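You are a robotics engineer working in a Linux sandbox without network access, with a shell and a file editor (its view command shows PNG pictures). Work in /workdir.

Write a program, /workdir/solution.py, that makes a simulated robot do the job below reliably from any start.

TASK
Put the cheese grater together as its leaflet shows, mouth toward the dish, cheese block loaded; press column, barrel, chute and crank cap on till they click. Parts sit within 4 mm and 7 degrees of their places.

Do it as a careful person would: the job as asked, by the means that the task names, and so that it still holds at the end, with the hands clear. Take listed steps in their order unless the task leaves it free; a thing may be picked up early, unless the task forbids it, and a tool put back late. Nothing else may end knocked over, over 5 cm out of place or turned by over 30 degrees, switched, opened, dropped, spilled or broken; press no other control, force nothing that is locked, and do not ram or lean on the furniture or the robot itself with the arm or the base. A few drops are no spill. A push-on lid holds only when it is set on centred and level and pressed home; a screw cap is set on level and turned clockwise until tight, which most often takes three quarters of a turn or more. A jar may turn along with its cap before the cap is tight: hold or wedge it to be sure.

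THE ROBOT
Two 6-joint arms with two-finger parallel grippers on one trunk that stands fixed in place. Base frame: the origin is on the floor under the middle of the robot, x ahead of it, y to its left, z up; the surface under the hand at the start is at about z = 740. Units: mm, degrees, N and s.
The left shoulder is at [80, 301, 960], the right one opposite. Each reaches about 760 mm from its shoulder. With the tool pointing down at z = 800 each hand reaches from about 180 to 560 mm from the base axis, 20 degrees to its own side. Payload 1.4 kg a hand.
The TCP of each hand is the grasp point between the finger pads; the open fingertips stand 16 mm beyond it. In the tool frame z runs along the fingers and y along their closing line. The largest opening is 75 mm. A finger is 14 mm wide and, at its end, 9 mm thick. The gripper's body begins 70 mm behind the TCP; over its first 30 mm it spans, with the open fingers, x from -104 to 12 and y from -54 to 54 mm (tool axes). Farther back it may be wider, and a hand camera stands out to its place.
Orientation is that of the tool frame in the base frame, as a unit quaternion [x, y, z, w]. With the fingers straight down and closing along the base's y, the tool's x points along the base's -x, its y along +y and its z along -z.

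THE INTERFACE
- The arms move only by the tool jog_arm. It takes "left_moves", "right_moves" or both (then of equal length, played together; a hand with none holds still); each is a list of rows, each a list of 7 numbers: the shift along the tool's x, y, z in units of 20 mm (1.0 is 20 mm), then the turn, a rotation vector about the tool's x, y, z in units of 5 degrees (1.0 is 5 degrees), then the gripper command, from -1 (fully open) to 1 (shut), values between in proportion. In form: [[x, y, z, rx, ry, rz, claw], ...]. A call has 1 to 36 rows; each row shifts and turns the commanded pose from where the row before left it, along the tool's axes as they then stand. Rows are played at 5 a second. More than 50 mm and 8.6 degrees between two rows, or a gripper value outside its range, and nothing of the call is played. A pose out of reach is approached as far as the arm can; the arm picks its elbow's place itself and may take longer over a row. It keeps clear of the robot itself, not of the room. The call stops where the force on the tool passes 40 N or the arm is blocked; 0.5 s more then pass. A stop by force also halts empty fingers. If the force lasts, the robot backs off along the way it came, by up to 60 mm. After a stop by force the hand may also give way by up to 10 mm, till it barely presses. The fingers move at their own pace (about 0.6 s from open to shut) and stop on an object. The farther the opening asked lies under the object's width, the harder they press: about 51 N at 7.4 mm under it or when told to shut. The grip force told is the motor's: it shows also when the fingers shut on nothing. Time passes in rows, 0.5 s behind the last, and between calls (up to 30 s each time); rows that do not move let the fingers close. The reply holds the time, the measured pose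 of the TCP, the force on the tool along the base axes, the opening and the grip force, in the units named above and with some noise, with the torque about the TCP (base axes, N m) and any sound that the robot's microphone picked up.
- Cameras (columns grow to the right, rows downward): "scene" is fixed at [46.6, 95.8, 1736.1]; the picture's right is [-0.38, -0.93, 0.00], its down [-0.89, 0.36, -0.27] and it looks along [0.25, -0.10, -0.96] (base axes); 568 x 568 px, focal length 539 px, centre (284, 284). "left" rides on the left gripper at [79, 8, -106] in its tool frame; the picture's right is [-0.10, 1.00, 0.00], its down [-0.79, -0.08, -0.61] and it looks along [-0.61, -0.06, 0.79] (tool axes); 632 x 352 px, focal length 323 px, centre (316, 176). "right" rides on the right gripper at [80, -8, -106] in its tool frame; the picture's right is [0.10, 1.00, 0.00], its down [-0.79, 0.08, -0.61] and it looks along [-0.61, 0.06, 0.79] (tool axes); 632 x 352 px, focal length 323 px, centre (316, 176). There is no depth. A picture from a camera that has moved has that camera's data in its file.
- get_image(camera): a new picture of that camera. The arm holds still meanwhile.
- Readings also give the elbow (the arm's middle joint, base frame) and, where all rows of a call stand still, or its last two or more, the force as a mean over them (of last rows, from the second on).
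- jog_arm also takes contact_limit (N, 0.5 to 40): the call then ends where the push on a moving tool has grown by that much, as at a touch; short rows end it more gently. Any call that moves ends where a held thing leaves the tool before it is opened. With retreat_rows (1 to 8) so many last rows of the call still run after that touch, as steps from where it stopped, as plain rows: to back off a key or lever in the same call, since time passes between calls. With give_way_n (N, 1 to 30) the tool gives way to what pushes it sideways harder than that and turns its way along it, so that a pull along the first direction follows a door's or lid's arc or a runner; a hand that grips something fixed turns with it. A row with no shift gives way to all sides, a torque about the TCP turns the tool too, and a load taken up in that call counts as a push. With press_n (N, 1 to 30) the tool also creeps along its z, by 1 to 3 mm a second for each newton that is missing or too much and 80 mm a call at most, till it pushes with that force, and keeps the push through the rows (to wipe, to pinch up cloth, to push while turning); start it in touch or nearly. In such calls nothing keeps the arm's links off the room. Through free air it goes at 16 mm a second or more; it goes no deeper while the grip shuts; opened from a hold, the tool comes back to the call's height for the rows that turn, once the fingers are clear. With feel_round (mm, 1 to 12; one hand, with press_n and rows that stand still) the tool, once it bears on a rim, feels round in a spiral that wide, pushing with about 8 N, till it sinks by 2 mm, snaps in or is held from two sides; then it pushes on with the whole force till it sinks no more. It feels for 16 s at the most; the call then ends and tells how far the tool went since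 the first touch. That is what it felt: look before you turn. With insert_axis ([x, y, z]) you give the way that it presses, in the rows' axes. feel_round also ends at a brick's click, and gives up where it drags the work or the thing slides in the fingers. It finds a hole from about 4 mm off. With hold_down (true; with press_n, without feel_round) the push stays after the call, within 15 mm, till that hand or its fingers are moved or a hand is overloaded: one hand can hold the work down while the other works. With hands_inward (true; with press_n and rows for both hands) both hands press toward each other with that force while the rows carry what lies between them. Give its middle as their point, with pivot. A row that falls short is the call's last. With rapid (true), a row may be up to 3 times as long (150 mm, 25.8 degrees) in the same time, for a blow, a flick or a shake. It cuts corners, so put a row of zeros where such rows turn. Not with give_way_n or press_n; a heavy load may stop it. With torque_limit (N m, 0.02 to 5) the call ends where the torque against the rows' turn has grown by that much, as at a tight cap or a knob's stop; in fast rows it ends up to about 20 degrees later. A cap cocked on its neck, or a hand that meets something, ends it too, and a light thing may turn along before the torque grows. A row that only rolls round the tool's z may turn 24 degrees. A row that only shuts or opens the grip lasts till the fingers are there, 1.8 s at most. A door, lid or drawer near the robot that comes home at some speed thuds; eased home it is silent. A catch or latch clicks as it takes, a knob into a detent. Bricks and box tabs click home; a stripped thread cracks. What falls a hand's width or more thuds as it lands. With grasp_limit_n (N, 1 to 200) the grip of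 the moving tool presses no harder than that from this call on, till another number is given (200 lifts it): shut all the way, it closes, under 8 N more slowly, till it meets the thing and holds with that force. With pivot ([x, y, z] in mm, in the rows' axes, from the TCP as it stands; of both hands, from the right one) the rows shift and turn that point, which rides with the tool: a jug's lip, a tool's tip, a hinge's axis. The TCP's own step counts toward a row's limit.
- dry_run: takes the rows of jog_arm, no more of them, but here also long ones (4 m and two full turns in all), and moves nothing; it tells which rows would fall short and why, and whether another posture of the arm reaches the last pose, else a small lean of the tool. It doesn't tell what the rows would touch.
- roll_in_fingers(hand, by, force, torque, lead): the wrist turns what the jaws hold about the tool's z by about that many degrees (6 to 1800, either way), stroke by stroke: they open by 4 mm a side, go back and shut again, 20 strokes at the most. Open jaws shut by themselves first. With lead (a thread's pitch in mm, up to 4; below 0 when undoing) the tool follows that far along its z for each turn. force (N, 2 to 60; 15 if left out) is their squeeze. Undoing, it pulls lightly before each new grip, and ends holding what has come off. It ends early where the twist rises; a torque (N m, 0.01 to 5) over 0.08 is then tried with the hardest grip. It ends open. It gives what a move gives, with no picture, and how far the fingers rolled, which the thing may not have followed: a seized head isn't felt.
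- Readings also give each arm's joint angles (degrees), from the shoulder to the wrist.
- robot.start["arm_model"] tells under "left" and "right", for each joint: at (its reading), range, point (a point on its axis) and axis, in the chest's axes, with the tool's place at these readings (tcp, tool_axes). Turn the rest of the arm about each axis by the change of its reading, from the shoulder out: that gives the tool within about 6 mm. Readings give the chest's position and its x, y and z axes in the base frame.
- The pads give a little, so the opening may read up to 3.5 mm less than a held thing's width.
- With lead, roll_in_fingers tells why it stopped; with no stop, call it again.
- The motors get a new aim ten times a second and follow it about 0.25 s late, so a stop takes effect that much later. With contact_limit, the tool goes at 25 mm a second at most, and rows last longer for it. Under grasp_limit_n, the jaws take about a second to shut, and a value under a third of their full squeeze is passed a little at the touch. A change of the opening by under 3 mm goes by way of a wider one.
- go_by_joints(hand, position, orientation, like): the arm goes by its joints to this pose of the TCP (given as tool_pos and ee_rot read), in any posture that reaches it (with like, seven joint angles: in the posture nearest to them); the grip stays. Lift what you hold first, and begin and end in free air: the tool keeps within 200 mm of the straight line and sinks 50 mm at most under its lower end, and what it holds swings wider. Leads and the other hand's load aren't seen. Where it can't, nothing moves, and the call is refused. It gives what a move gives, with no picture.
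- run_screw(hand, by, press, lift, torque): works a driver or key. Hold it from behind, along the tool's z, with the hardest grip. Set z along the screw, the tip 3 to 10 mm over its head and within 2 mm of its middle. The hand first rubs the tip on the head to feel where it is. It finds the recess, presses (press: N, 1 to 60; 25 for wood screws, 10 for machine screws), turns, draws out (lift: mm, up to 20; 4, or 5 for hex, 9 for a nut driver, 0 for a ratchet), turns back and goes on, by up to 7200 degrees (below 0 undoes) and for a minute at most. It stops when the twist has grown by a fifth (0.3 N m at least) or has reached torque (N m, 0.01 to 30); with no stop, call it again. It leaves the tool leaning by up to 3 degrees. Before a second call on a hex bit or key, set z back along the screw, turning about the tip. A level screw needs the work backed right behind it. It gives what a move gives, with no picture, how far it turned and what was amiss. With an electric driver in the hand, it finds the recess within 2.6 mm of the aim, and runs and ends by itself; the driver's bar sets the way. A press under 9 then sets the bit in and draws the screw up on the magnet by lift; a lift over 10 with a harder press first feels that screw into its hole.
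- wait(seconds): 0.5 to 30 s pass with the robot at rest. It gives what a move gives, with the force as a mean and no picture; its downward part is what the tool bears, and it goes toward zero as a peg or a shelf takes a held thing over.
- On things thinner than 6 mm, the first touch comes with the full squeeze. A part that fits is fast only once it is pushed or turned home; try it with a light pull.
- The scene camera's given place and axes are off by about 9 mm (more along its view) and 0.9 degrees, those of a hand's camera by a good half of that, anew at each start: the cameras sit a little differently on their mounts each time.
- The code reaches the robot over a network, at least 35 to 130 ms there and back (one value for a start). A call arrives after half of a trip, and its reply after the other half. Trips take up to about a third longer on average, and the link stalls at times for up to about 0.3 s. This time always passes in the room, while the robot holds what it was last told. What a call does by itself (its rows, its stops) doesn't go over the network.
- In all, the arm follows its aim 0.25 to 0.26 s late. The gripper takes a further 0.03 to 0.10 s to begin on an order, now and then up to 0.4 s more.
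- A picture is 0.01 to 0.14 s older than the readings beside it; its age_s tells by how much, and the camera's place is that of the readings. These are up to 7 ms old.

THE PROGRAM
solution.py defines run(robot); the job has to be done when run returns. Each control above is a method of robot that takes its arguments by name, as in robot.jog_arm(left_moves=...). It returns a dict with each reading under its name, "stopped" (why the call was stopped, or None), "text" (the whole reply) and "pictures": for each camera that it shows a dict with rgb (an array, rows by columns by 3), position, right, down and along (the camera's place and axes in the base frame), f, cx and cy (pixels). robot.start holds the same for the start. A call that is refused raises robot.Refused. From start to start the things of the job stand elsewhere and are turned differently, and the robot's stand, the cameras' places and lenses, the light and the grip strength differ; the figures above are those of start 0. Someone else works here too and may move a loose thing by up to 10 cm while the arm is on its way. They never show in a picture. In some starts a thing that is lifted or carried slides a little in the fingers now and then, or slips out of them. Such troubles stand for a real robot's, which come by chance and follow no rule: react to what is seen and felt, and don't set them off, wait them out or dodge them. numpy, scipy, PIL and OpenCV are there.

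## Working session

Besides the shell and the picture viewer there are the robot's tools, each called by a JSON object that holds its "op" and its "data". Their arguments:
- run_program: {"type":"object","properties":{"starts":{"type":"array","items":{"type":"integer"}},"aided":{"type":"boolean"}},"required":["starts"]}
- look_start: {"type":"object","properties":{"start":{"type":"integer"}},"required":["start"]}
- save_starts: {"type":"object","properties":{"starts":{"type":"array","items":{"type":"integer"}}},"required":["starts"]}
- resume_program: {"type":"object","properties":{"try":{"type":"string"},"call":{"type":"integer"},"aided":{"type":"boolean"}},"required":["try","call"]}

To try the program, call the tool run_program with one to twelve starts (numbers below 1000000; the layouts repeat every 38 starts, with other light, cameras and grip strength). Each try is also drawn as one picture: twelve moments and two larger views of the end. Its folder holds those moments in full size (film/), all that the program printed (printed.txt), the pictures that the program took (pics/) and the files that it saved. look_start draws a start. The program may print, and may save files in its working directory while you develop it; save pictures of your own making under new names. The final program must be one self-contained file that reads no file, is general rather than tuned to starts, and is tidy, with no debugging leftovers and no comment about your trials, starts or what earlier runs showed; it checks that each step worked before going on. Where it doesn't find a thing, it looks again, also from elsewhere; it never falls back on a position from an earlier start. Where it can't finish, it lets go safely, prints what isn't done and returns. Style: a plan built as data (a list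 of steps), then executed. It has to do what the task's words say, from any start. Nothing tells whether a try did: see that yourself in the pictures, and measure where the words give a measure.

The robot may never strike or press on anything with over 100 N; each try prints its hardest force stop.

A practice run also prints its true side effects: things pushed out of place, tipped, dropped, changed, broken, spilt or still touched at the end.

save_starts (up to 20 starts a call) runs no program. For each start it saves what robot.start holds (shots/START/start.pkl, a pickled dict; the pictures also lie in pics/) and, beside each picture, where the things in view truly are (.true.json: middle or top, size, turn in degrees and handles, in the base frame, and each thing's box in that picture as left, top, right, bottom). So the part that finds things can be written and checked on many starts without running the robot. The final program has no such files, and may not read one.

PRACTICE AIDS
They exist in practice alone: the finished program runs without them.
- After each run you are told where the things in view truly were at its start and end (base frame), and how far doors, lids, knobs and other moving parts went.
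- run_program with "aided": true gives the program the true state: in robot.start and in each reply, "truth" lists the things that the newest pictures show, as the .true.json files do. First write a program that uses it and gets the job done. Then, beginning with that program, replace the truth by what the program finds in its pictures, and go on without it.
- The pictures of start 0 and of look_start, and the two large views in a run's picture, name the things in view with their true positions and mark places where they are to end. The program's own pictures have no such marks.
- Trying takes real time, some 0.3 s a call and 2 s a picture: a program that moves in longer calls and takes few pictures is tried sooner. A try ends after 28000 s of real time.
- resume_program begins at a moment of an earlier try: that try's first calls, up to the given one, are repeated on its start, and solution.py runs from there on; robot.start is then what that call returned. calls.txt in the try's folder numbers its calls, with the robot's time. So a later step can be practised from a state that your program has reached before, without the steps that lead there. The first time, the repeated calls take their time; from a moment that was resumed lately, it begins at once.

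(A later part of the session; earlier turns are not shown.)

```bash
cd /workdir; cat dev/sm.sh dev/ed.py; W=150 dev/sm.sh 035_start260 'STEP\|heard\|SETBACK\|press' | tail -50
```

```text
#!/bin/bash
# sm.sh RUNDIR [pattern]: compact, de-duplicated summary
grep "${2:-SETBACK\|CHOOSE\|SEATED\|STAND\|MOVED\|PRESS [m]\|CRASH}" runs/$1/log.txt | sed 's/truth@.*z \[[0-9., ]*\]//; s/<run_path>.Setback://; s/\.0\([], ]\)/\1/g; s/ tilt 0//; s/  */ /g; s/ [0-9]*s\]/]/' | cut -c1-${W:-150} | awk '{k=$0; sub(/^\[[0-9]*\]/,"",k); if(!s[k]++) print}'
def sub(f,a,b,n=1):
    f='/workdir/'+(f if '/' in f else 'src/'+f+'.py'); s=open(f).read(); assert s.count(a)==n,(f,a,s.count(a))
    open(f,'w').write(s.replace(a,b))
def between(f,a,b,new):
    f='/workdir/'+(f if '/' in f else 'src/'+f+'.py'); s=open(f).read(); assert s.count(a)==1,(f,a,s.count(a)); i=s.index(a); j=s.index(b,i+1) if b else len(s)
    open(f,'w').write(s[:i]+new+s[j:])
[0] STEP find the parts clicks 0-0/0
[47] STEP put the dish in its place ROOM 467 662 -323 [1084, 6246] clicks 0-0/0
[100] STEP put the column in its place clicks 0-0/0
[186] text: heard: snap
[206] STEP put the barrel in its place clicks 1-0/1
[280] STEP put the drum in its place clicks 2-0/2
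[481] STEP put the crank in its place clicks 2-0/2
[610] STEP put the cap in its place clicks 2-0/2
[725] STEP put the chute in its place clicks 3-0/3
[775] text: heard: pop
[793] SETBACK check_joints < engage < fit < attempt :: a joint of the grater has popped open
[816] STEP put the barrel in its place clicks 3-1/3
[853] STEP put the chute in its place clicks 4-1/3
[916] STEP put the cheese in its place clicks 5-1/4
[971] STEP put the pusher in its place clicks 5-1/4
[1027] STEP take the hands away clicks 5-1/4
[1028] STEP end ROOM 465 663 -321 [4354, 13237] clicks 5-1/4
```

```bash
cd /workdir; awk -F'[][ ]' '$2>=765 && $2<800' runs/035_start260/log.txt | grep -v "stops so far" | cut -c1-230 | head -70
```

```text
[765 1020s]  jog l 2 sum [ 0.8  0.  -0.8 -0.1 -0.  -0.1] at [378.7  74.7 927.5] F [ 4.  -4.4  0.6] gap 39.9  
[765 1020s]   step l miss [-0.6 -0.1  0.5] 0.4 lag [-0.  -0.4  0.3 -0.2 -0.2 -0. ]
[765 1020s] PRESS lined chute left 8.5 [ 0.  -0.6  8.5 -0.1  0.3 -0.2] F [ 4.  -4.4  0.6] clicks 3 0
[766 1021s]  jog l 2 sum [ 0.5 -1.   4.   0.5  0.4  0. ] at [378.7  73.5 925.8] F [-3.3  3.4 -0.2] gap 39.9  
[766 1021s]   slide l short 6.8 left 6.8 push 0.0 res -0.3 side [-0.6  1.2  0. ] F [-3.3  3.4 -0.2] lag [ 0.   0.1  0.2 -0.  -0.1 -0. ]
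[767 1022s]  jog l 2 sum [-0.5  2.4 -0.9 -0.7 -0.6 -0. ] at [378.4  75.4 925.9] F [ 1.2 -1.8  1.9] gap 39.9  
[767 1022s]   slide l short 6.9 left 6.9 push 0.0 res 1.9 side [-0.4 -0.7 -0. ] F [ 1.2 -1.8  1.9] lag [ 0.  -0.1  0.2 -0.8 -0.1 -0. ]
[768 1023s]  jog l 2 sum [ 4.3 -5.2  2.7  1.4  1.3 -0.2] at [376.8  74.5 924.7] F [-3.7  3.1  0.2] gap 39.9  
[768 1023s]   slide l short 5.7 left 5.7 push 1.5 res 0.1 side [ 1.5  0.2 -0. ] F [-3.7  3.1  0.2] lag [-0.   0.3  0.3  0.4  0.1 -0. ]
[769 1024s]  jog l 2 sum [-2.6  5.   0.6 -1.6 -0.2  0.5] at [377.   74.9 924.4] F [-2.4  1.2  3.4] gap 39.9  
[769 1024s]   slide l short 5.4 left 5.5 push 0.5 res 3.3 side [ 1.2 -0.3 -0. ] F [-2.4  1.2  3.4] lag [ 0.3  0.3  0.3 -0.9  1.  -0. ]
[770 1024s]  jog l 2 sum [ 1.1 -0.1  0.9  0.1  0.1 -0.1] at [376.8  75.2 924.1] F [ 0.7 -0.4  9.1] gap 39.9  
[770 1024s]   slide l short 5.1 left 6.1 push 2.0 res 9.1 side [ 1.4 -0.5 -0. ] F [ 0.7 -0.4  9.1] lag [ 0.2  0.4  0.2 -0.9  1.  -0. ]
[770 1024s] PRESS touched chute left 6.1 [ 0.8  1.3  5.1  0.3  0.2 -0.3] F [ 0.7 -0.4  9.1] clicks 3 0
[771 1026s]  jog l 2 sum [-0.6  2.7 -0.7 -0.5 -0.1  0.6] at [376.8  75.  924.3] F [ 1.1 -0.5  8.5] gap 39.9  
[771 1026s]   feel short 5.3 left 6.2 res 8.5 drag 2.1 want [-0.2  0.5  0. ] at [-1.4  0.4  0. ] F [ 1.1 -0.5  8.5] 0.4
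[772 1026s]  jog l 2 sum [-2.5  5.4 -1.4 -0.6 -0.6  2. ] at [379.3  75.4 924.9] F [-5.2  2.1  1.4] gap 39.9  
[772 1026s]   feel short 5.9 left 5.9 res 1.3 drag 1.5 want [ 0.7  0.3 -0. ] at [ 1.3  0.7 -0. ] F [-5.2  2.1  1.4] 1.0
[773 1028s]  jog l 2 sum [-4.3 -9.4  1.3  2.3 -1.1 -0.5] at [377.1  73.  924.7] F [-4.1  3.9  1.5] gap 39.9  
[773 1028s]   feel short 5.7 left 5.7 res 1.4 drag 0.0 want [ 0.7 -0.6 -0. ] at [-1.  -1.8 -0. ] F [-4.1  3.9  1.5] 0.5
[774 1028s]  jog l 2 sum [ 5.5  0.4  0.6 -1.3  1.8 -3.4] at [376.6  74.  924.4] F [3.5 0.  8.5] gap 39.9  
[774 1028s]   feel short 5.3 left 6.3 res 8.6 drag 0.7 want [-0.1 -1.1 -0. ] at [-1.5 -0.5  0. ] F [3.5 0.  8.5] 0.4
[775 1029s]  jog l 2 sum [-1.5  1.2 -2.7 -1.1 -0.6 -1.8] at [376.6  73.5 924.7] F [ 3.8 -0.5  5.2] gap 39.9  
[775 1029s]    text: heard: pop
[775 1029s]   feel short 5.7 left 6.1 res 5.3 drag 0.8 want [-1.  -0.8  0. ] at [-1.4 -1.1  0. ] F [ 3.8 -0.5  5.2] 0.4
[776 1030s]  jog l 2 sum [ 8.9 -3.6  0.5  1.3  1.9  1.1] at [376.5  74.9 924.4] F [ 3.9 -2.6  7.7] gap 39.9  
[776 1030s]   feel short 5.4 left 6.2 res 7.8 drag 0.5 want [-1.4  0.2  0. ] at [-1.5  0.3  0. ] F [ 3.9 -2.6  7.7] 0.3
[777 1031s]  jog l 2 sum [-2.1  1.  -0.6  0.2 -0.1  2.8] at [377.5  74.  924.5] F [-4.4  2.6  1.1] gap 39.9  
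[777 1031s]   feel short 5.5 left 5.5 res 1.0 drag 1.7 want [-1.   1.1  0. ] at [-0.4 -0.5  0. ] F [-4.4  2.6  1.1] 0.4
[778 1032s]  jog l 2 sum [ 2.7 -1.9  0.5  1.6 -0.4  1. ] at [377.6  75.7 924.2] F [ 3.  -1.9  7.8] gap 39.9  
[778 1032s]   feel short 5.2 left 6.0 res 7.9 drag 1.9 want [-0.2  1.6  0. ] at [-0.5  1.   0. ] F [ 3.  -1.9  7.8] 0.6
[779 1033s]  jog l 2 sum [-5.6 12.1 -1.3 -3.  -0.9  0.1] at [380.4  76.6 924.6] F [-4.6  1.6  2.1] gap 39.9  
[779 1033s]   feel short 5.6 left 5.6 res 2.0 drag 0.0 want [0.8 1.5 0. ] at [ 2.5  2.  -0. ] F [-4.6  1.6  2.1] 0.6
[780 1034s]  jog l 2 sum [-1.9 -5.4  1.   0.4 -0.  -3.9] at [379.1  74.8 924.6] F [-0.5  1.6  4.2] gap 39.9  
[780 1034s]   feel short 5.6 left 5.9 res 4.2 drag 0.0 want [ 1.6  0.8 -0. ] at [ 1.1  0.1 -0. ] F [-0.5  1.6  4.2] 0.4
[781 1035s]  jog l 2 sum [-0.6  0.5  0.3 -0.4  0.1 -1.3] at [379.1  74.3 924.4] F [-4.5  2.7  1.9] gap 39.9  
[781 1035s]   feel short 5.4 left 5.4 res 1.8 drag 0.8 want [ 1.9 -0.1 -0. ] at [ 1.1 -0.3 -0. ] F [-4.5  2.7  1.9] 0.3
[782 1036s]  jog l 2 sum [-5.3 -0.9  0.7  0.8 -1.3  2.4] at [379.9  72.3 924.7] F [-4.9  3.6  2.6] gap 39.9  
[782 1036s]   feel short 5.7 left 5.7 res 2.5 drag 0.0 want [ 1.6 -1.1 -0. ] at [ 1.9 -2.4 -0.1] F [-4.9  3.6  2.6] 0.4
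[783 1037s]  jog l 2 sum [ 5.4 -5.8 -0.3  2.   1.4  2.1] at [379.1  72.9 924.5] F [-4.   2.4  1.5] gap 39.9  
[783 1037s]   feel short 5.5 left 5.5 res 1.4 drag 0.0 want [ 1.  -1.8 -0. ] at [ 0.9 -1.7 -0. ] F [-4.   2.4  1.5] 0.2
[784 1038s]  jog l 2 sum [ 0.8 -1.7  1.1  0.3  0.3  1. ] at [377.2  72.1 924.3] F [ 3.9 -1.3  7.6] gap 39.9  
[784 1038s]   feel short 5.3 left 6.1 res 7.7 drag 0.0 want [ 0.  -2.1 -0. ] at [-0.9 -2.4 -0. ] F [ 3.9 -1.3  7.6] 0.3
[785 1039s]  jog l 2 sum [-2.2  3.1 -1.8 -1.4 -1.2 -2.8] at [377.9  73.3 924.5] F [2.1 0.3 3.8] gap 39.9  
[785 1039s]   feel short 5.5 left 5.7 res 3.8 drag 0.0 want [-1. -2. -0.] at [-0.3 -1.4 -0. ] F [2.1 0.3 3.8] 0.4
[786 1040s]  jog l 2 sum [ 1.5 -0.1 -0.7 -1.5  0.7 -2. ] at [376.6  73.4 924.9] F [ 3.2 -0.6  7.4] gap 39.9  
[786 1040s]   feel short 5.8 left 6.6 res 7.5 drag 0.3 want [-1.8 -1.4  0. ] at [-1.3 -1.1  0. ] F [ 3.2 -0.6  7.4] 0.7
[787 1041s]  jog l 2 sum [ 5.9 -4.3  1.1  1.1  1.2 -1.1] at [376.5  74.4 924.5] F [-1.6  0.3  2.6] gap 39.9  
[787 1041s]   feel short 5.5 left 5.5 res 2.6 drag 0.6 want [-2.3 -0.5  0. ] at [-1.5 -0.2  0. ] F [-1.6  0.3  2.6] 0.1
[788 1042s]  jog l 2 sum [ 0.1 -0.1 -0.8  0.3  0.2  3.2] at [375.8  74.1 924.3] F [-2.4  1.3  1.1] gap 39.9  
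[788 1042s]   feel short 5.2 left 5.2 res 1.0 drag 1.2 want [-2.3  0.5  0. ] at [-2.2 -0.4  0. ] F [-2.4  1.3  1.1] 0.3
[789 1043s]  jog l 2 sum [ 1.2  0.3 -0.4  1.3 -0.6  2. ] at [376.6  75.1 924.3] F [ 3.3 -2.9  6.8] gap 39.9  
[789 1043s]   feel short 5.3 left 5.9 res 6.9 drag 1.8 want [-2.   1.4  0.1] at [-1.5  0.3  0. ] F [ 3.3 -2.9  6.8] 0.7
[790 1044s]  jog l 2 sum [ 4.5  2.9 -0.6 -0.8  1.1  0.1] at [377.2  77.  924.2] F [ 2.9 -3.7  8.4] gap 39.9  
[790 1044s]   feel short 5.2 left 6.1 res 8.5 drag 1.5 want [-1.4  2.1  0. ] at [-0.8  2.2  0. ] F [ 2.9 -3.7  8.4] 0.6
[791 1045s]  jog l 2 sum [-7.2  7.5 -0.3 -2.1 -1.4 -2.5] at [380.9  76.4 924.6] F [-4.6  2.8  1.5] gap 39.9  
[791 1045s]   feel short 5.6 left 5.6 res 1.4 drag 0.0 want [-0.4  2.5  0. ] at [ 3.   1.8 -0. ] F [-4.6  2.8  1.5] 0.3
[791 1045s] PRESS missed chute left 5.6 [ 1.2 -3.3  5.6 -0.2  0.2  0. ] F [-4.6  2.8  1.5] clicks 3 1
[792 1046s]  jog l 2 sum [-1.1 -1.  -0.8  0.5 -0.4  0.2] at [380.5  75.3 924.6] F [-2.6  1.9  1.1] gap 39.9  
[793 1047s]  jog l 2 sum [-1.3 -1.2 -0.4  0.4 -0.3  0.1] at [380.1  74.9 925. ] F [ 0.  -0.5  1.8] gap 39.9  
[793 1047s] SETBACK check_joints < engage < fit < attempt :: <run_path>.Setback: a joint of the grater has popped open
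[794 1048s]  jog l 3 sum [ -3.3  -1.9 -17.3  -0.4   0.9  -0.4] at [379.8  74.2 938.9] F [ 0.9 -0.8 -2.3] gap 39.9  
[794 1048s]   step l miss [-0.2  0.8  1.2] 0.2 lag [ 0.  -0.2 -0.3  0.9  0.5  0.5]
[795 1049s]  jog l 3 sum [ -3.4  -0.5 -15.8  -0.3   0.7  -0.1] at [379.1  74.7 958.3] F [-2.7  1.1 -2. ] gap 39.9  
[795 1049s]   step l miss [-0.   0.3 -3.2] 0.2 lag [ 0.  -0.1  0.5 -0.   0.6  0.7]
[796 1050s]  jog l 1 sum [0. 0. 0. 0. 0. 0.] at [378.9  74.9 958.4] F [-2.1  2.  -2.2] gap 39.9  
[797 1050s] LOOK l hopper:0.66/61/1 barrel:0.82/152/2 chute:0.84/130/0 cheese:0.83/85/6 | miss [] lost []
[797 1050s]    held [   5.6   -0.2   25.9 -178.3   -0.1   23.2]
[798 1056s]  jog l 20 sum [-87.1   1.3 183.8 -25.5  -0.5 -76.1] at [445.3 -16.9 810.4] F [-5.3  4.4 -0.1] gap 39.9  
[799 1057s]  jog l 1 sum [0. 0. 0. 0. 0. 0.] at [445.8 -17.  810.4] F [-5.4  4.9 -0.5] gap 39.9  
```

```bash
cd /workdir; for d in runs/03[2-5]_start*; do echo -n "$(basename $d): "; grep "PRESS.* chute" $d/log.txt | awk '{printf "%s %s; ", substr($4,1,4), $7}' | cut -c1-170; echo; done
```

```text
032_start117: line 9.2; touc 6.4; enga -0.5; fini -0.5; rela -0.1; 

032_start118: 
033_start153: 
033_start160: line 8.0; touc 6.9; miss 7.1; line 9.3; touc 0.9; enga -0.6; fini -0.6; rela -0.4; 

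033_start161: line 8.8; touc 6.9; enga -0.2; fini -0.2; rela 0.0; 

033_start168: 
033_start169: 
033_start171: 
033_start172: line 8.2; touc 5.8; miss 5.6; line 8.9; touc -0.5; enga -0.5; fini -0.5; rela -0.2; 

033_start175: line 8.2; touc 7.5; miss 6.2; line 8.6; touc 1.0; enga 0.0; fini 0.0; rela 0.3; 

033_start176: line 8.5; touc 5.1; enga 0.2; fini -1.2; rela -0.3; 

033_start180: line 7.9; touc 6.7; miss 5.6; line 9.0; touc 6.6; enga 0.8; fini -0.7; rela 0.0; 

033_start181: line 8.1; touc 1.2; enga 0.1; fini 0.1; rela 0.5; 

033_start188: line 8.5; touc 5.2; enga -0.3; fini -0.3; rela 0.2; 

034_start191: line 8.1; touc 6.7; enga 0.2; fini -0.1; rela -0.2; 

034_start196: line 8.1; touc 6.5; enga -0.4; fini -2.2; rela -0.5; 

034_start197: line 8.8; touc 5.3; enga 0.1; fini -1.7; rela -0.7; 

034_start200: line 8.0; touc 7.1; miss 6.6; line 8.4; touc 6.7; enga 0.4; fini -0.7; rela 0.6; 

034_start201: line 8.0; touc 5.9; miss 5.2; line 9.0; touc 6.5; enga -0.3; fini -0.9; rela -0.1; 

034_start206: 
034_start207: 
034_start209: line 8.9; touc 0.5; enga -0.9; fini -1.6; rela -1.0; 

034_start212: line 9.2; touc 5.3; miss 5.0; line 8.3; touc 6.5; enga 0.3; fini -0.2; rela -0.8; 

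034_start215: line 7.7; touc 6.9; enga -0.0; fini -0.4; rela -0.8; 

034_start223: line 9.0; touc 7.3; enga -0.1; fini 0.5; rela 0.3; 

034_start227: line 8.9; touc 0.8; enga 0.2; fini -0.8; rela 0.1; 

035_start240: line 7.9; touc 1.0; enga -0.0; fini -0.5; rela 0.6; 

035_start241: line 9.9; touc 7.6; enga 0.2; fini 0.3; rela 0.2; 

035_start242: line 8.7; touc 0.4; enga 0.2; fini -1.6; rela -0.7; 

035_start243: line 8.8; touc 6.7; miss 4.3; line 8.2; touc 5.8; miss 4.8; line 8.3; touc 7.7; enga 0.1; fini -0.4; rela -0.8; 

035_start246: line 8.2; touc 1.1; enga 0.5; fini -0.2; rela -0.1; 

035_start249: line 9.3; touc 6.4; enga -0.5; fini -3.3; rela -0.8; 

035_start254: line 9.7; touc 6.5; enga -0.5; fini -4.3; rela -0.2; 

035_start255: 
035_start259: line 8.9; touc 6.4; enga 0.3; fini -1.0; rela -0.5; 

035_start260: line 8.5; touc 6.1; miss 5.6; line 8.4; touc 0.8; enga -0.1; fini -0.8; rela -0.4; 

035_start262: line 8.1; touc 7.5; miss 4.8; line 8.3; touc 6.4; enga 0.3; fini 0.3; rela 0.9; 

035_start263: line 8.8; touc 6.9; enga -0.6; fini -0.7; rela -0.5; 
```

```bash
cd /workdir; for d in runs/03[2-5]_start*; do echo -n "$(basename $d): "; grep "PRESS.* drum" $d/log.txt | awk '{printf "%s %s; ", substr($4,1,4), $7}' | cut -c1-150; echo; done; sed -n 1,93p src/c_parts.py
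```

```text
032_start117: line 61.9; touc 52.7; enga 6.4; fini 6.4; rela 6.3; 

032_start118: line 61.8; touc 53.1; enga 8.8; fini 8.8; rela 8.3; 

033_start153: line 62.7; touc 54.1; enga 8.8; fini 8.8; rela 8.8; 

033_start160: line 61.6; touc 54.0; enga 8.0; fini 8.0; rela 8.3; 

033_start161: line 62.9; touc 54.3; enga 8.6; fini 8.6; rela 8.7; 

033_start168: line 61.7; touc 52.0; enga 7.8; fini 7.8; rela 7.9; 

033_start169: 
033_start171: 
033_start172: line 61.7; touc 53.1; enga 9.2; fini 9.2; rela 9.2; 

033_start175: line 62.1; touc 53.5; enga 9.2; fini 9.2; rela 8.9; 

033_start176: line 62.6; touc 53.4; enga 8.7; fini 8.7; rela 10.6; 

033_start180: line 62.1; touc 53.8; enga 8.6; fini 8.6; rela 8.6; 

033_start181: line 61.0; touc 55.3; enga 8.8; fini 8.8; rela 8.8; 

033_start188: line 61.8; touc 53.5; enga 8.9; fini 8.9; rela 9.0; 

034_start191: line 62.1; touc 57.4; enga 9.1; fini 9.1; rela 9.4; 

034_start196: line 61.2; touc 53.6; enga 8.4; fini 8.4; rela 8.5; 

034_start197: line 61.9; touc 54.2; enga 8.8; fini 8.8; rela 8.8; 

034_start200: line 61.4; touc 53.9; enga 8.2; fini 8.2; rela 8.1; 

034_start201: line 61.8; touc 51.8; enga 9.2; fini 9.2; rela 10.4; 

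034_start206: line 62.2; touc 53.9; enga 7.7; fini 7.7; rela 7.6; 

034_start207: line 60.7; touc 50.0; enga 9.2; fini 9.2; rela 11.7; 

034_start209: line 61.3; touc 54.0; enga 8.5; fini 8.5; rela 8.0; 

034_start212: line 62.5; touc 54.3; enga 9.0; fini 9.0; rela 9.0; 

034_start215: line 61.4; touc 53.4; enga 8.6; fini 8.6; rela 9.4; 

034_start223: line 62.5; touc 54.1; enga 9.2; fini 9.2; rela 9.2; 

034_start227: line 61.8; touc 53.6; enga 7.9; fini 7.9; rela 7.5; 

035_start240: line 61.9; touc 52.4; enga 8.8; fini 8.8; rela 8.5; 

035_start241: line 61.9; touc 52.0; enga 8.8; fini 8.8; rela 8.9; 

035_start242: line 62.9; touc 54.4; enga 9.1; fini 9.1; rela 10.0; 

035_start243: line 62.4; touc 51.4; enga 7.9; fini 7.9; rela 8.5; 

035_start246: line 62.7; touc 52.5; enga 8.8; fini 8.8; rela 8.8; 

035_start249: line 62.6; touc 54.2; enga 8.4; fini 8.4; rela 8.2; 

035_start254: line 61.5; touc 54.2; enga 7.7; fini 7.7; rela 7.7; 

035_start255: line 61.1; touc 55.2; enga 54.7; fini 54.7; rela 54.8; 

035_start259: line 63.2; touc 53.8; enga 9.3; fini 9.3; rela 9.3; 

035_start260: line 62.6; touc 52.6; enga 8.5; fini 8.5; rela 7.4; 

035_start262: line 62.3; touc 52.8; enga 7.9; fini 7.9; rela 9.3; 

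035_start263: line 61.5; touc 54.0; enga 8.5; fini 8.5; rela 8.5; 

# ---------------------------------------------------------------- the parts
# Each has its origin in the middle of the face that it stands on.

WOOD, RED, YELLOW, PALE, DARK, BLUE = range(6)


def catalogue():
    s = {name: Shape() for name in (*LOOKS, "square")}
    s["square"].SPACING, s["cap"].SPACING = 0.8, 1.3
    s["foot"].prism([(85, 50, 0), (85, 50, 17.1)], bevel=2.7)
    s["foot"].prism([(11, 11, 17.1), (11, 11, 33.7), (9, 9, 35.7)], shift(45), bevel=0.3, stands=True)
    s["foot"].lathe([(35, 17.1), (29.8, 17.1), (29.8, 13.1), (0, 13.1)], shift(-35.5), rims=[1])
    s["dish"].lathe([(0, 0), (25.3, 0), (36, 34), (32.9, 34), (24.8, 4.8), (0, 4.8)], bevel=1.0,
                    bore=[(24.8, 4.8), (33.2, 35)])
    s["column"].prism([(17, 17, 0), (17, 17, 54)], bevel=0.7)
    s["column"].prism([(11, 11, 54), (11, 11, 67), (9, 9, 69)], bevel=0.3, stands=True)
    s["barrel"].lathe([(26.6, -27), (26.6, -32), (29.5, -32), (29.5, 32), (6.4, 32), (6.4, 28)],
                      shift(z=48) @ spin(Y, 90), bore=[(26.6, -33), (26.6, 28)])
    s["barrel"].prism([(19.8, 16.9, 68), (19.8, 16.9, 86)], shift(4), hole=(16.8, 13.9), rims=[1])
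    s["barrel"].prism([(16.7, 16.2, 0), (16.7, 16.2, 28)], shift(4), rims=[0])
    s["drum"].lathe([(21.7, 9), (21.7, 0), (27.2, 0), (27.2, 9.7), (0, 9.7)])
    s["drum"].lathe([(0, 9.7), (25, 9.7), (25, 64.1), (25, 66.5), (22.7, 68.8), (0, 68.8)], bevel=0.3, rims=[2, 3, 4])
    s["drum"].lathe([(0, 68.8), (6, 68.8), (6, 76.3), (0, 76.3)])
    s["drum"].lathe([(0, 76.3), (4, 76.3), (4, 85), (0, 85)], rims=[], smooth=[])
    s["square"].prism([(4, 4, 76.3), (4, 4, 85)], bevel=0.3, stands=True)
    s["drum"].lathe([(0, 85), (3.4, 85), (3.4, 96), (0, 96)], bevel=1.0, rims=[2])
    s["crank"].prism([(11, 11, 0), (11, 11, 9.9)], shift(-25.2), hole=(4.4, 4.4))
    s["crank"].prism([(25.5, 8.1, 0), (25.5, 8.1, 5.8)], shift(9.4), bevel=1.0)
    s["crank"].lathe([(0, 5.8), (5.3, 5.8), (10, 26.5), (8.5, 37.7), (0, 37.7)], shift(26.2), bevel=2.0, rims=[1, 3])
    s["cap"].lathe([(0, 0), (10.2, 0), (10.2, 14.7), (0, 14.7)], bevel=1.3)
    s["chute"].prism([(23.5, 20.4, 0), (23.5, 20.4, 42.8)], hole=(16.9, 13.9))
    s["cheese"].prism([(14.9, 11.9, 0), (14.9, 11.9, 35.9)], bevel=1.3)
    s["pusher"].prism([(15.8, 13.1, 0), (15.8, 13.1, 51.3)], rims=[0])
    s["pusher"].prism([(21.8, 18.8, 50.3), (21.8, 18.8, 61.6)], bevel=3.2)
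    s["hopper"].lathe([(0, 0), (55, 0), (79, 60), (75, 60), (50, 3), (0, 3)], rims=[2, 3], smooth=[], bore=[(50, 3), (75.5, 61)])
    s["hopper"].block(shift(113), (37, 11), (0, 62))
    return {name: shape.done() for name, shape in s.items()}


# For each: the colours that its mark shows, the main one first; its other colours; the mark, a level ring
# (x, y, z, radius); the turn after which it looks the same; the share of its edges that a picture should bear out.
LOOKS = {
    "foot": ((DARK,), (PALE, BLUE), (0, 0, 17, 28), 360, 0.62),
    "hopper": ((PALE, WOOD, DARK, BLUE), (), (0, 0, 60, 40), 1, 0.55),
    "barrel": ((RED,), (DARK,), (0, 0, 55, 22), 360, 0.58),
    "drum": ((PALE,), (WOOD, DARK), (0, 0, 69, 17), 1, 0.5),
    "dish": ((PALE,), (BLUE, DARK), (0, 0, 34, 22), 1, 0.55),
    "pusher": ((RED,), (), (0, 0, 58, 14), 180, 0.6),
    "chute": ((PALE,), (WOOD, DARK), (0, 0, 43, 19), 180, 0.58),
    "column": ((PALE,), (WOOD, DARK), (0, 0, 62, 8), 90, 0.48),
    "cheese": ((YELLOW,), (), (0, 0, 28, 8), 180, 0.67),
    "crank": ((RED,), (PALE, DARK), (26.2, 0, 30, 5), 360, 0.62),
    "cap": ((RED,), (), (0, 0, 12, 6), 1, 0.65),
}

# The turns (rotation vectors) by which each may come to lie when it is not upright.
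TOPPLES = {
    "barrel": [(73, 0, 0), (-73, 0, 0), (109, 0, 0), (-109, 0, 0), (0, 90, 0), (0, -90, 0), (180, 0, 0)],
    "drum": [(0, 92.2, 0)],
    "dish": [(180, 0, 0), (0, 72.5, 0)],
    "pusher": [(83.5, 0, 0), (0, 83.2, 0), (180, 0, 0)],
    "chute": [(90, 0, 0), (0, 90, 0), (180, 0, 0)],
    "column": [(0, 90, 0)],
    "cheese": [(90, 0, 0), (0, 90, 0)],
    "crank": [(87, 5, 0), (-87, 5, 0), (0, -152.7, 0), (0, 87, 0)],
    "cap": [(0, 90, 0), (180, 0, 0)],
}

# Two parts look alike either way up, but for a socket underneath: points just inside its rim, and just outside.
RING = spokes(36)
SQUARE_RING = RING / np.abs(RING).max(1, keepdims=True)
SOCKETS = {"cap": np.array([1.8 * RING, 6 * RING]), "chute": SQUARE_RING * np.array([[[18.6, 15.7, 0]], [[21.6, 18.6, 0]]])}

# A finger's outline in the tool frame, from its inner face outward: along its back, and along the far edge of its pad.
FINGER_BACK = np.array([[6.6, 2.1, 14], [7.25, 2.3, 10], [7.45, 3.2, 4], [7.43, 4.67, -4], [7.34, 6.05, -12],
                        [7.77, 8.59, -20], [7.71, 12.08, -28], [7.75, 15.36, -36], [7.73, 18.73, -44], [8.03, 21.7, -52]])
FINGER_EDGE = np.array([[-5.19, 0, 14], [-9.94, 0, 10], [-15.22, 0, 4], [-21.02, 0, -4], [-25.93, 0, -12],
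                        [-31.13, 0, -20], [-36.29, 0, -28], [-41.76, 0, -36], [-47.76, 0, -44]])
FINGER_TIP = np.array([[5.3, 0.3, 16], [5.3, 1.7, 16]])


def both_fingers(points, gap):
    return [(points + Y * gap / 2) * (1, side, 1) for side in (1, -1)]


def finger_shape(gap):
    shape = Shape()
    for outline in (FINGER_BACK, FINGER_EDGE, FINGER_TIP):
        for points in both_fingers(outline, gap):
            for p, q in zip(points, points[1:]):
                shape.line(p, q, X, -Z, 0.0)
    shape.solid(grid((-9, -8), (0, 1), (-80, -79)))
    return shape.done()
```

```bash
cd /workdir; grep -n "PRESS.* cap\|heard\|SETBACK" runs/035_start246/log.txt | cut -c1-160 | sed -n 3,40p; cat /tmp/pinch2.py; grep -n "def slide" -A14 dev/devlog.py | head -40
```

```text
904:[535 736s] SETBACK seize < pick < fetch < fit < attempt :: <run_path>.Setback: the cap is not seen where it was
993:[588 820s] PRESS lined cap left 11.6 [-0.4  0.1 11.6 -0.5 -0.3 -0.2] F [ 3.1  1.2 -1.7] clicks 2 0
1004:[593 824s] PRESS touched cap left 9.2 [ 0.6 -1.   9.2 -0.6  0.   0.3] F [-1.4  3.  -1. ] clicks 2 0
1043:[612 844s] PRESS engaged cap left 1.5 [-0.2  2.3  1.3 -0.6 -0.1  0.2] F [-1.2  4.3  0. ] clicks 2 0
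1094:[625 856s]    text: heard: pop | stops so far: 1, the hardest at 42 N | stopped in row 2 (right hand): the force on the tool passed its limit at 42 N (the 
1095:[625 856s] PRESS finished cap left 1.4 [-0.8  0.7  0.7 -1.2 -0.4  0.1] F [0.4 7.5 2.6] clicks 2 1
1096:[625 856s] PRESS relaxed cap left 1.4 [-0.8  0.7  0.7 -1.2 -0.4  0.1] F [0.4 7.5 2.6] clicks 2 1
1097:[625 856s] SETBACK complete < fit < attempt :: <run_path>.Setback: the cap did not click
1213:[670 920s]    text: heard: snap | stops so far: 1, the hardest at 42 N
1382:[733 1002s] PRESS lined cap left 12.1 [ 0.1 -0.3 12.1 -0.   0.2 -0.3] F [ 3.6  1.1 -1.2] clicks 3 1
1398:[738 1007s] PRESS touched cap left 3.9 [ 0.  -0.4  3.9 -0.5 -0.1 -0.1] F [ 3.7  0.9 -1. ] clicks 3 1
1414:[743 1012s] PRESS engaged cap left 1.1 [ 0.6 -0.2  1.1 -0.5 -0.2  0.4] F [-3.5  0.9 -0.9] clicks 3 1
1477:[756 1025s]    text: heard: pop | stops so far: 2, the hardest at 42 N | stopped in row 2 (right hand): the force on the tool passed its limit at 40 N (the
1478:[756 1025s] PRESS finished cap left 1.3 [ 0.3 -1.3  0.5 -1.  -0.   0.5] F [1.1 7.3 2.4] clicks 3 2
1479:[756 1025s] PRESS relaxed cap left 1.3 [ 0.3 -1.3  0.5 -1.  -0.   0.5] F [1.1 7.3 2.4] clicks 3 2
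1480:[756 1025s] SETBACK complete < fit < attempt :: <run_path>.Setback: the cap did not click
1660:[822 1106s]    text: heard: snap | stops so far: 2, the hardest at 42 N
1846:[891 1194s] PRESS lined cap left 10.9 [ 0.1 -0.5 10.9 -0.1 -0.  -0.2] F [ 2.3  1.5 -1.4] clicks 4 2
1862:[896 1199s] PRESS touched cap left 3.9 [0.3 0.1 3.9 0.5 0.3 0.5] F [-0.6  0.4  0.8] clicks 4 2
1875:[900 1203s] PRESS engaged cap left 1.3 [-0.2 -0.3  0.4  0.2  0.6  0. ] F [4.  7.9 1. ] clicks 4 2
1898:[905 1208s]    text: heard: snap | stops so far: 2, the hardest at 42 N
1901:[905 1208s] PRESS finished cap left 0.3 [ 0.2 -0.3 -0.6  0.1  0.1  0.7] F [-1.3  8.5  0.5] clicks 5 2
1911:[908 1211s] PRESS relaxed cap left 1.1 [ 0.4 -0.8  1.  -0.   0.2  1. ] F [1.5 2.8 2. ] clicks 5 2
2041:[959 1284s]    text: heard: snap | stops so far: 2, the hardest at 42 N
import glob,re,sys,numpy as np
for d in sorted(glob.glob('runs/03[3-9]_start*')):
    T=open(d+'/log.txt').read(); L=T.splitlines()
    m=re.findall(r'SEATED crank \w+ \w+ (\[[^\]]*\]) truth@\d+ \[[^\]]*\] yaw \S+ tilt (\d+).*tilt (\d+)',T)
    if not m: continue
    res=[]
    for i,l in enumerate(L):
        if 'PRESS engaged cap' in l:
            out=[];sl=[]
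            for k in L[i+1:]:
                if 'PRESS' in k or 'SETBACK' in k: break
                if 'heard' in k: out.append(k.split('heard:')[1].split()[0])
                if ' slide ' in k: sl.append(k)
            g=[re.search(r'push (\S+) res (\S+)',k).groups() for k in sl[-2:]]
            res.append(f"L{re.search(r'left (\S+)',l)[1]} {'+'.join(out)} "+(f"p{g[0][0]} r{g[0][1]}/{g[1][1]}" if len(g)==2 else ''))
    print(d[-3:],re.sub(' +',' ',m[-1][0]),m[-1][1],m[-1][2],' | '.join(res))
```

```bash
cd /workdir; python /tmp/pinch2.py | cut -c1-170; awk -F'[][ ]' '$2>=612 && $2<626' runs/035_start246/log.txt | grep "slide" | cut -c1-150;  awk -F'[][ ]' '$2>=900 && $2<906' runs/035_start246/log.txt | grep "slide" | cut -c1-150
```

```text
153 [-0.4 -0.3 -0.7 0.2 1.4 -1.6] 95 90 
160 [ 0.1 -0.1 -1.6 0.8 1.7 -3. ] 95 92 L0.1 snap p8.0 r11.8/10.2
161 [-1. -0.7 -1.8 0.8 4.7 -2. ] 96 91 L0.8 snap p9.5 r12.5/10.2
172 [-0.1 0.5 1.5 0.9 0.1 2.5] 97 92 L1.7 snap p6.5 r11.3/8.9
175 [ 0.2 -0.4 2.1 -1.2 2.1 -1.8] 99 94 L2.0 snap p6.5 r10.7/8.8
176 [ 0.2 -0.4 0.4 0.3 -1.6 -0.4] 97 94 L1.0 snap p9.5 r11.4/11.1
180 [ 0.7 0.4 2.4 -0.3 -0.4 0.2] 93 92 L0.7 snap p12.5 r20.0/11.7
181 [-0.5 -0.3 1.4 -0.6 0.1 0.4] 93 91 L2.9  
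188 [ 0.1 -0.1 -0.2 1.1 1.2 -2.1] 97 90 L4.0 snap p8.0 r13.3/8.3
191 [ 0.4 -0.3 2.6 -0.6 -0.2 -0.3] 95 91 L2.0 snap p11.0 r7.7/10.2
196 [-0.3 -0.6 -1.1 1.4 3.4 -1.1] 94 90 L2.7 snap p6.5 r8.2/8.7
197 [ 0.2 0.2 -0.5 0.5 -1. -0.6] 94 90 L-0.8  p23.0 r26.9/19.2 | L1.4 snap p8.0 r12.5/10.0
200 [ 0. 0.5 1.8 0.5 -0.6 2.8] 97 90 L-0.2 snap p5.0 r10.3/6.3
201 [-0.1 0.3 -0.2 0.1 0.8 0.9] 93 91 L0.7 snap p6.5 r8.7/9.1
206 [ 0. -0.5 -0.6 -0.2 -1.8 -0.8] 95 90 L5.7 pop+snap p3.5 r2.9/5.3
207 [-0.5 -0.6 1.8 0.3 0.2 -1.2] 96 92 L2.1 pop+snap+pop p20.0 r17.0/18.0
209 [-0.7 0.5 -2.6 -0.6 4.1 2.7] 96 90 L0.5 snap p9.5 r8.4/10.3
212 [ 0.4 -0.9 1.8 -0.2 -0.6 -1.2] 94 90 L1.3  
215 [ 0.3 -0.9 3.1 -0.5 -0.1 -1.2] 95 90 L1.4  
223 [-0.1 -0.2 1.9 0.5 -0.4 -1.6] 95 90 L2.5 snap p6.5 r8.2/10.2
227 [ 0.2 -0.6 1.6 -0.1 0.1 -0.9] 96 90 L0.7 snap p8.0 r9.0/9.9
240 [ 0.3 -0.6 0.5 0. 0. -1.5] 94 91 L1.6 snap p2.0 r8.6/4.0
241 [-0. 0.7 -0.6 -1. 1.4 1.9] 96 90 L0.2 snap p6.5 r9.5/8.9
242 [-1. -0.7 -2.6 -1.8 5.5 -1.7] 100 93 L2.7 snap p5.0 r9.2/7.0
243 [-0.4 -0. -1.6 -0.3 3.9 1.4] 97 92 L0.4  
246 [-0.8 -0.2 0.9 0.6 4. -1.9] 97 91 L1.5 pop p18.5 r20.4/36.6 | L1.1 pop p18.5 r17.8/32.2 | L1.3 snap p8.0 r7.9/17.8
249 [-0.1 -0.1 1.8 0.3 1.6 0.3] 97 90 L3.7  
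254 [ 0. -0.5 2. -0.7 -0.2 -1.6] 96 91 L1.9 snap p9.5 r7.7/10.2
259 [ 0. -0.5 0.8 -0.8 0.3 -2.2] 97 90 L2.3 snap p5.0 r10.5/8.9
260 [0.2 0. 1.2 0. 0.3 0.4] 93 91 L0.4 snap p6.5 r11.9/10.2
262 [ 0.4 -0.3 0.5 -0.4 -2. 0.2] 94 90 L3.9  
263 [ 0.6 -0.3 2.5 1.1 -0.9 -1.4] 94 91 L3.4  
[612 844s]   slide l short 1.3 left 1.5 push 2.0 res 3.8 side [0.  0.  0.6] F [-1.2  4.3  0. ] lag [ 0.3  0.3 -0.1  0.7 -1.6  0.3]
[613 844s]   slide l short 2.1 left 2.1 push 2.0 res -0.3 side [ 0.4 -0.1  0.2] F [-2.1  0.3  0.2] lag [ 0.2  0.5 -0.   0.6 -1.6 -0.2]
[613 844s]   slide r short -0.8 left -0.1 push 2.0 res 8.1 side [ 0.8 -0.2  0.3] F [-1.4 -7.9  6.6] lag [ 0.1  0.1  0.3 -1.7 -0.4  0.5]
[614 846s]   slide l short 2.0 left 2.1 push 3.5 res 0.0 side [ 0.5 -0.1  0. ] F [-2.5  0.7 -0.8] lag [ 0.2  0.3  0.2  0.4 -2.  -0. ]
[614 846s]   slide r short -1.4 left 0.0 push 3.5 res 12.6 side [ 0.1 -0.  -0.3] F [ -6.1 -11.3   4.5] lag [-0.   0.  -0.1 -1.5 -0.3  0.5]
[615 846s]   slide l short 1.9 left 2.4 push 5.0 res 5.9 side [-0.   0.   0.5] F [4.  5.  0.8] lag [ 0.3  0.4  0.1  0.3 -2.   0.7]
[615 846s]   slide r short -2.2 left -0.7 push 5.0 res 13.9 side [ 0.7 -0.2 -0.7] F [ -4.8 -13.    2.1] lag [ 0.   0.3 -0.1 -2.2 -0.8  0.5]
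[616 848s]   slide l short 1.2 left 1.7 push 6.5 res 5.5 side [ 0.1 -0.   0.3] F [-0.6  5.8 -1.1] lag [ 0.4  0.3 -0.3  1.5 -2.3  0.6]
[616 848s]   slide r short -2.1 left -0.4 push 6.5 res 14.3 side [ 0.2 -0.1 -0.7] F [ -5.4 -13.3   3.4] lag [-0.1  0.3 -0.2 -2.5 -0.6  0.5]
[617 848s]   slide l short 0.4 left 1.2 push 8.0 res 7.4 side [ 0.7 -0.2  0.2] F [5.  6.3 0.4] lag [ 0.5  0.2  0.   1.6 -2.6  0.2]
[617 848s]   slide r short -2.3 left -0.5 push 8.0 res 15.7 side [ 0.5 -0.2 -0.4] F [ -4.8 -14.8   7.4] lag [ 0.1  0.1 -0.3 -2.5 -0.7  0.3]
[618 850s]   slide l short -0.8 left 0.6 push 9.5 res 11.2 side [ 0.5 -0.1 -0.1] F [ 4.8 10.3 -0.7] lag [ 0.4  0.5 -0.3  1.9 -3.   0. ]
[618 850s]   slide r short -2.4 left 0.1 push 9.5 res 19.9 side [ 0.3 -0.1 -0.4] F [ -6.9 -18.6   7.1] lag [ 0.2  0.2 -0.5 -2.7 -0.5  0.4]
[619 850s]   slide l short -1.6 left -0.1 push 11.0 res 12.2 side [ 0.1 -0.  -0.4] F [ 1.2 12.3  0.2] lag [ 0.6  0.5 -0.3  1.9 -3.4 -0.1]
[619 850s]   slide r short -2.4 left 0.0 push 11.0 res 19.2 side [-0.2  0.  -1. ] F [ -5.9 -18.2   4.1] lag [ 0.4 -0.1 -0.5 -3.   0.7  0.2]
[620 852s]   slide l short -1.8 left 0.5 push 12.5 res 13.0 side [ 0.1 -0.  -0.2] F [ 0.2 13.5  1.9] lag [ 0.6  0.4  0.1  1.6 -4.1  0. ]
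[620 852s]   slide r short -2.7 left 0.8 push 12.5 res 26.1 side [-0.2  0.  -0.4] F [ -9.9 -24.1  10.6] lag [ 0.5  0.1 -0.7 -3.1  0.8 -0.9]
[621 853s]   slide l short -2.0 left 0.4 push 14.0 res 14.7 side [ 0.2 -0.  -0.1] F [ 2.1 14.8  4. ] lag [ 0.7  0.4  0.5  1.5 -4.6  0.7]
[621 853s]   slide r short -2.8 left 0.6 push 14.0 res 26.0 side [-0.4  0.1 -0.9] F [ -7.6 -24.7   7.7] lag [ 0.5  0.3 -0.7 -3.6  0.7 -1. ]
[622 854s]   slide l short -2.4 left 0.3 push 15.5 res 15.8 side [ 0.3 -0.1  0.3] F [ 0.6 16.3  4.3] lag [ 0.8  0.3  0.6  1.9 -4.9  0.6]
[622 854s]   slide r short -2.9 left 0.7 push 15.5 res 27.2 side [-0.  -0.  -0.5] F [ -8.  -25.8  10.4] lag [ 0.5  0.3 -0.8 -3.9  0.5 -0.8]
[623 855s]   slide l short -2.6 left 0.8 push 17.0 res 18.4 side [ 0.1 -0.   0.7] F [ 4.3 18.   5. ] lag [ 0.8  0.4  0.4  2.2 -5.2  0.6]
[623 855s]   slide r short -3.5 left 1.1 push 17.0 res 33.8 side [ 0.1 -0.1 -0.6] F [-11.3 -31.7  12.3] lag [ 0.5  0.2 -0.8 -4.2  0.6 -0.8]
[624 856s]   slide l short -3.1 left 0.8 push 18.5 res 20.4 side [ 0.2 -0.1  0.6] F [ 5.9 19.6  3.4] lag [ 1.   0.4  0.3  2.5 -5.6  0.5]
[624 856s]   slide r short -3.8 left 1.2 push 18.5 res 36.6 side [ 0.8 -0.2 -0.9] F [-13.6 -33.9  12.1] lag [ 0.7  0.3 -1.  -4.3 -0.2 -0.9]
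[900 1203s]   slide l short 0.4 left 1.3 push 1.5 res 8.7 side [-0.5  0.1  0.4] F [4.  7.9 1. ] lag [ 0.4 -0.2  0.   1.  -0.6  0.3]
[901 1204s]   slide l short 0.8 left 0.8 push 2.0 res 2.5 side [-0.2  0.1  0.1] F [-3.2  3.4  1.6] lag [ 0.3  0.3 -0.1  0.8 -1.1  0.3]
[901 1204s]   slide r short -0.9 left -0.5 push 2.0 res 5.2 side [-0.2  0.1 -1. ] F [-1.8 -4.9 -0.7] lag [ 0.1 -0.3  0.  -1.1 -0.   0.9]
[902 1205s]   slide l short 0.6 left 1.3 push 3.5 res 6.6 side [ 0.3 -0.1  0.4] F [1.9 6.3 2.1] lag [ 0.3  0.1  0.2  0.9 -1.   0.3]
[902 1205s]   slide r short -1.5 left 0.0 push 3.5 res 12.6 side [ 0.1 -0.  -0.4] F [ -6.5 -11.4   5.7] lag [ 0.3  0.2 -0.1 -1.5 -0.4  0.9]
[903 1206s]   slide l short 0.5 left 1.2 push 5.0 res 7.7 side [ 0.2 -0.1 -0. ] F [ 3.6  7.  -0.1] lag [ 0.5 -0.1  0.2  1.1 -1.4  0.3]
[903 1206s]   slide r short -1.3 left -0.4 push 5.0 res 8.1 side [ 0.   0.  -0.5] F [-0.6 -8.2  2.9] lag [ 0.3 -0.2  0.1 -1.6  0.8  1. ]
[904 1207s]   slide l short -0.2 left 0.7 push 6.5 res 7.3 side [ 0.2 -0.1  0.5] F [-1.5  7.9  3. ] lag [ 0.4  0.1  0.2  1.3 -1.7  0.3]
[904 1207s]   slide r short -1.4 left 0.1 push 6.5 res 12.4 side [-0.4  0.1 -0.7] F [ -5.8 -11.3   2.3] lag [ 0.3  0.3 -0.4 -2.3  0.6  1. ]
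[905 1208s]   slide l short -0.6 left 0.3 push 8.0 res 7.9 side [ 0.4 -0.1  0. ] F [-1.3  8.5  0.5] lag [ 0.5 -0.3  0.3  1.3 -2.   0.3]
[905 1208s]   slide r short -2.2 left 0.1 push 8.0 res 17.8 side [-0.4  0.1 -0.3] F [ -7.9 -16.4   7.4] lag [ 0.6 -0.2 -0.3 -1.6  1.1  0.8]
```

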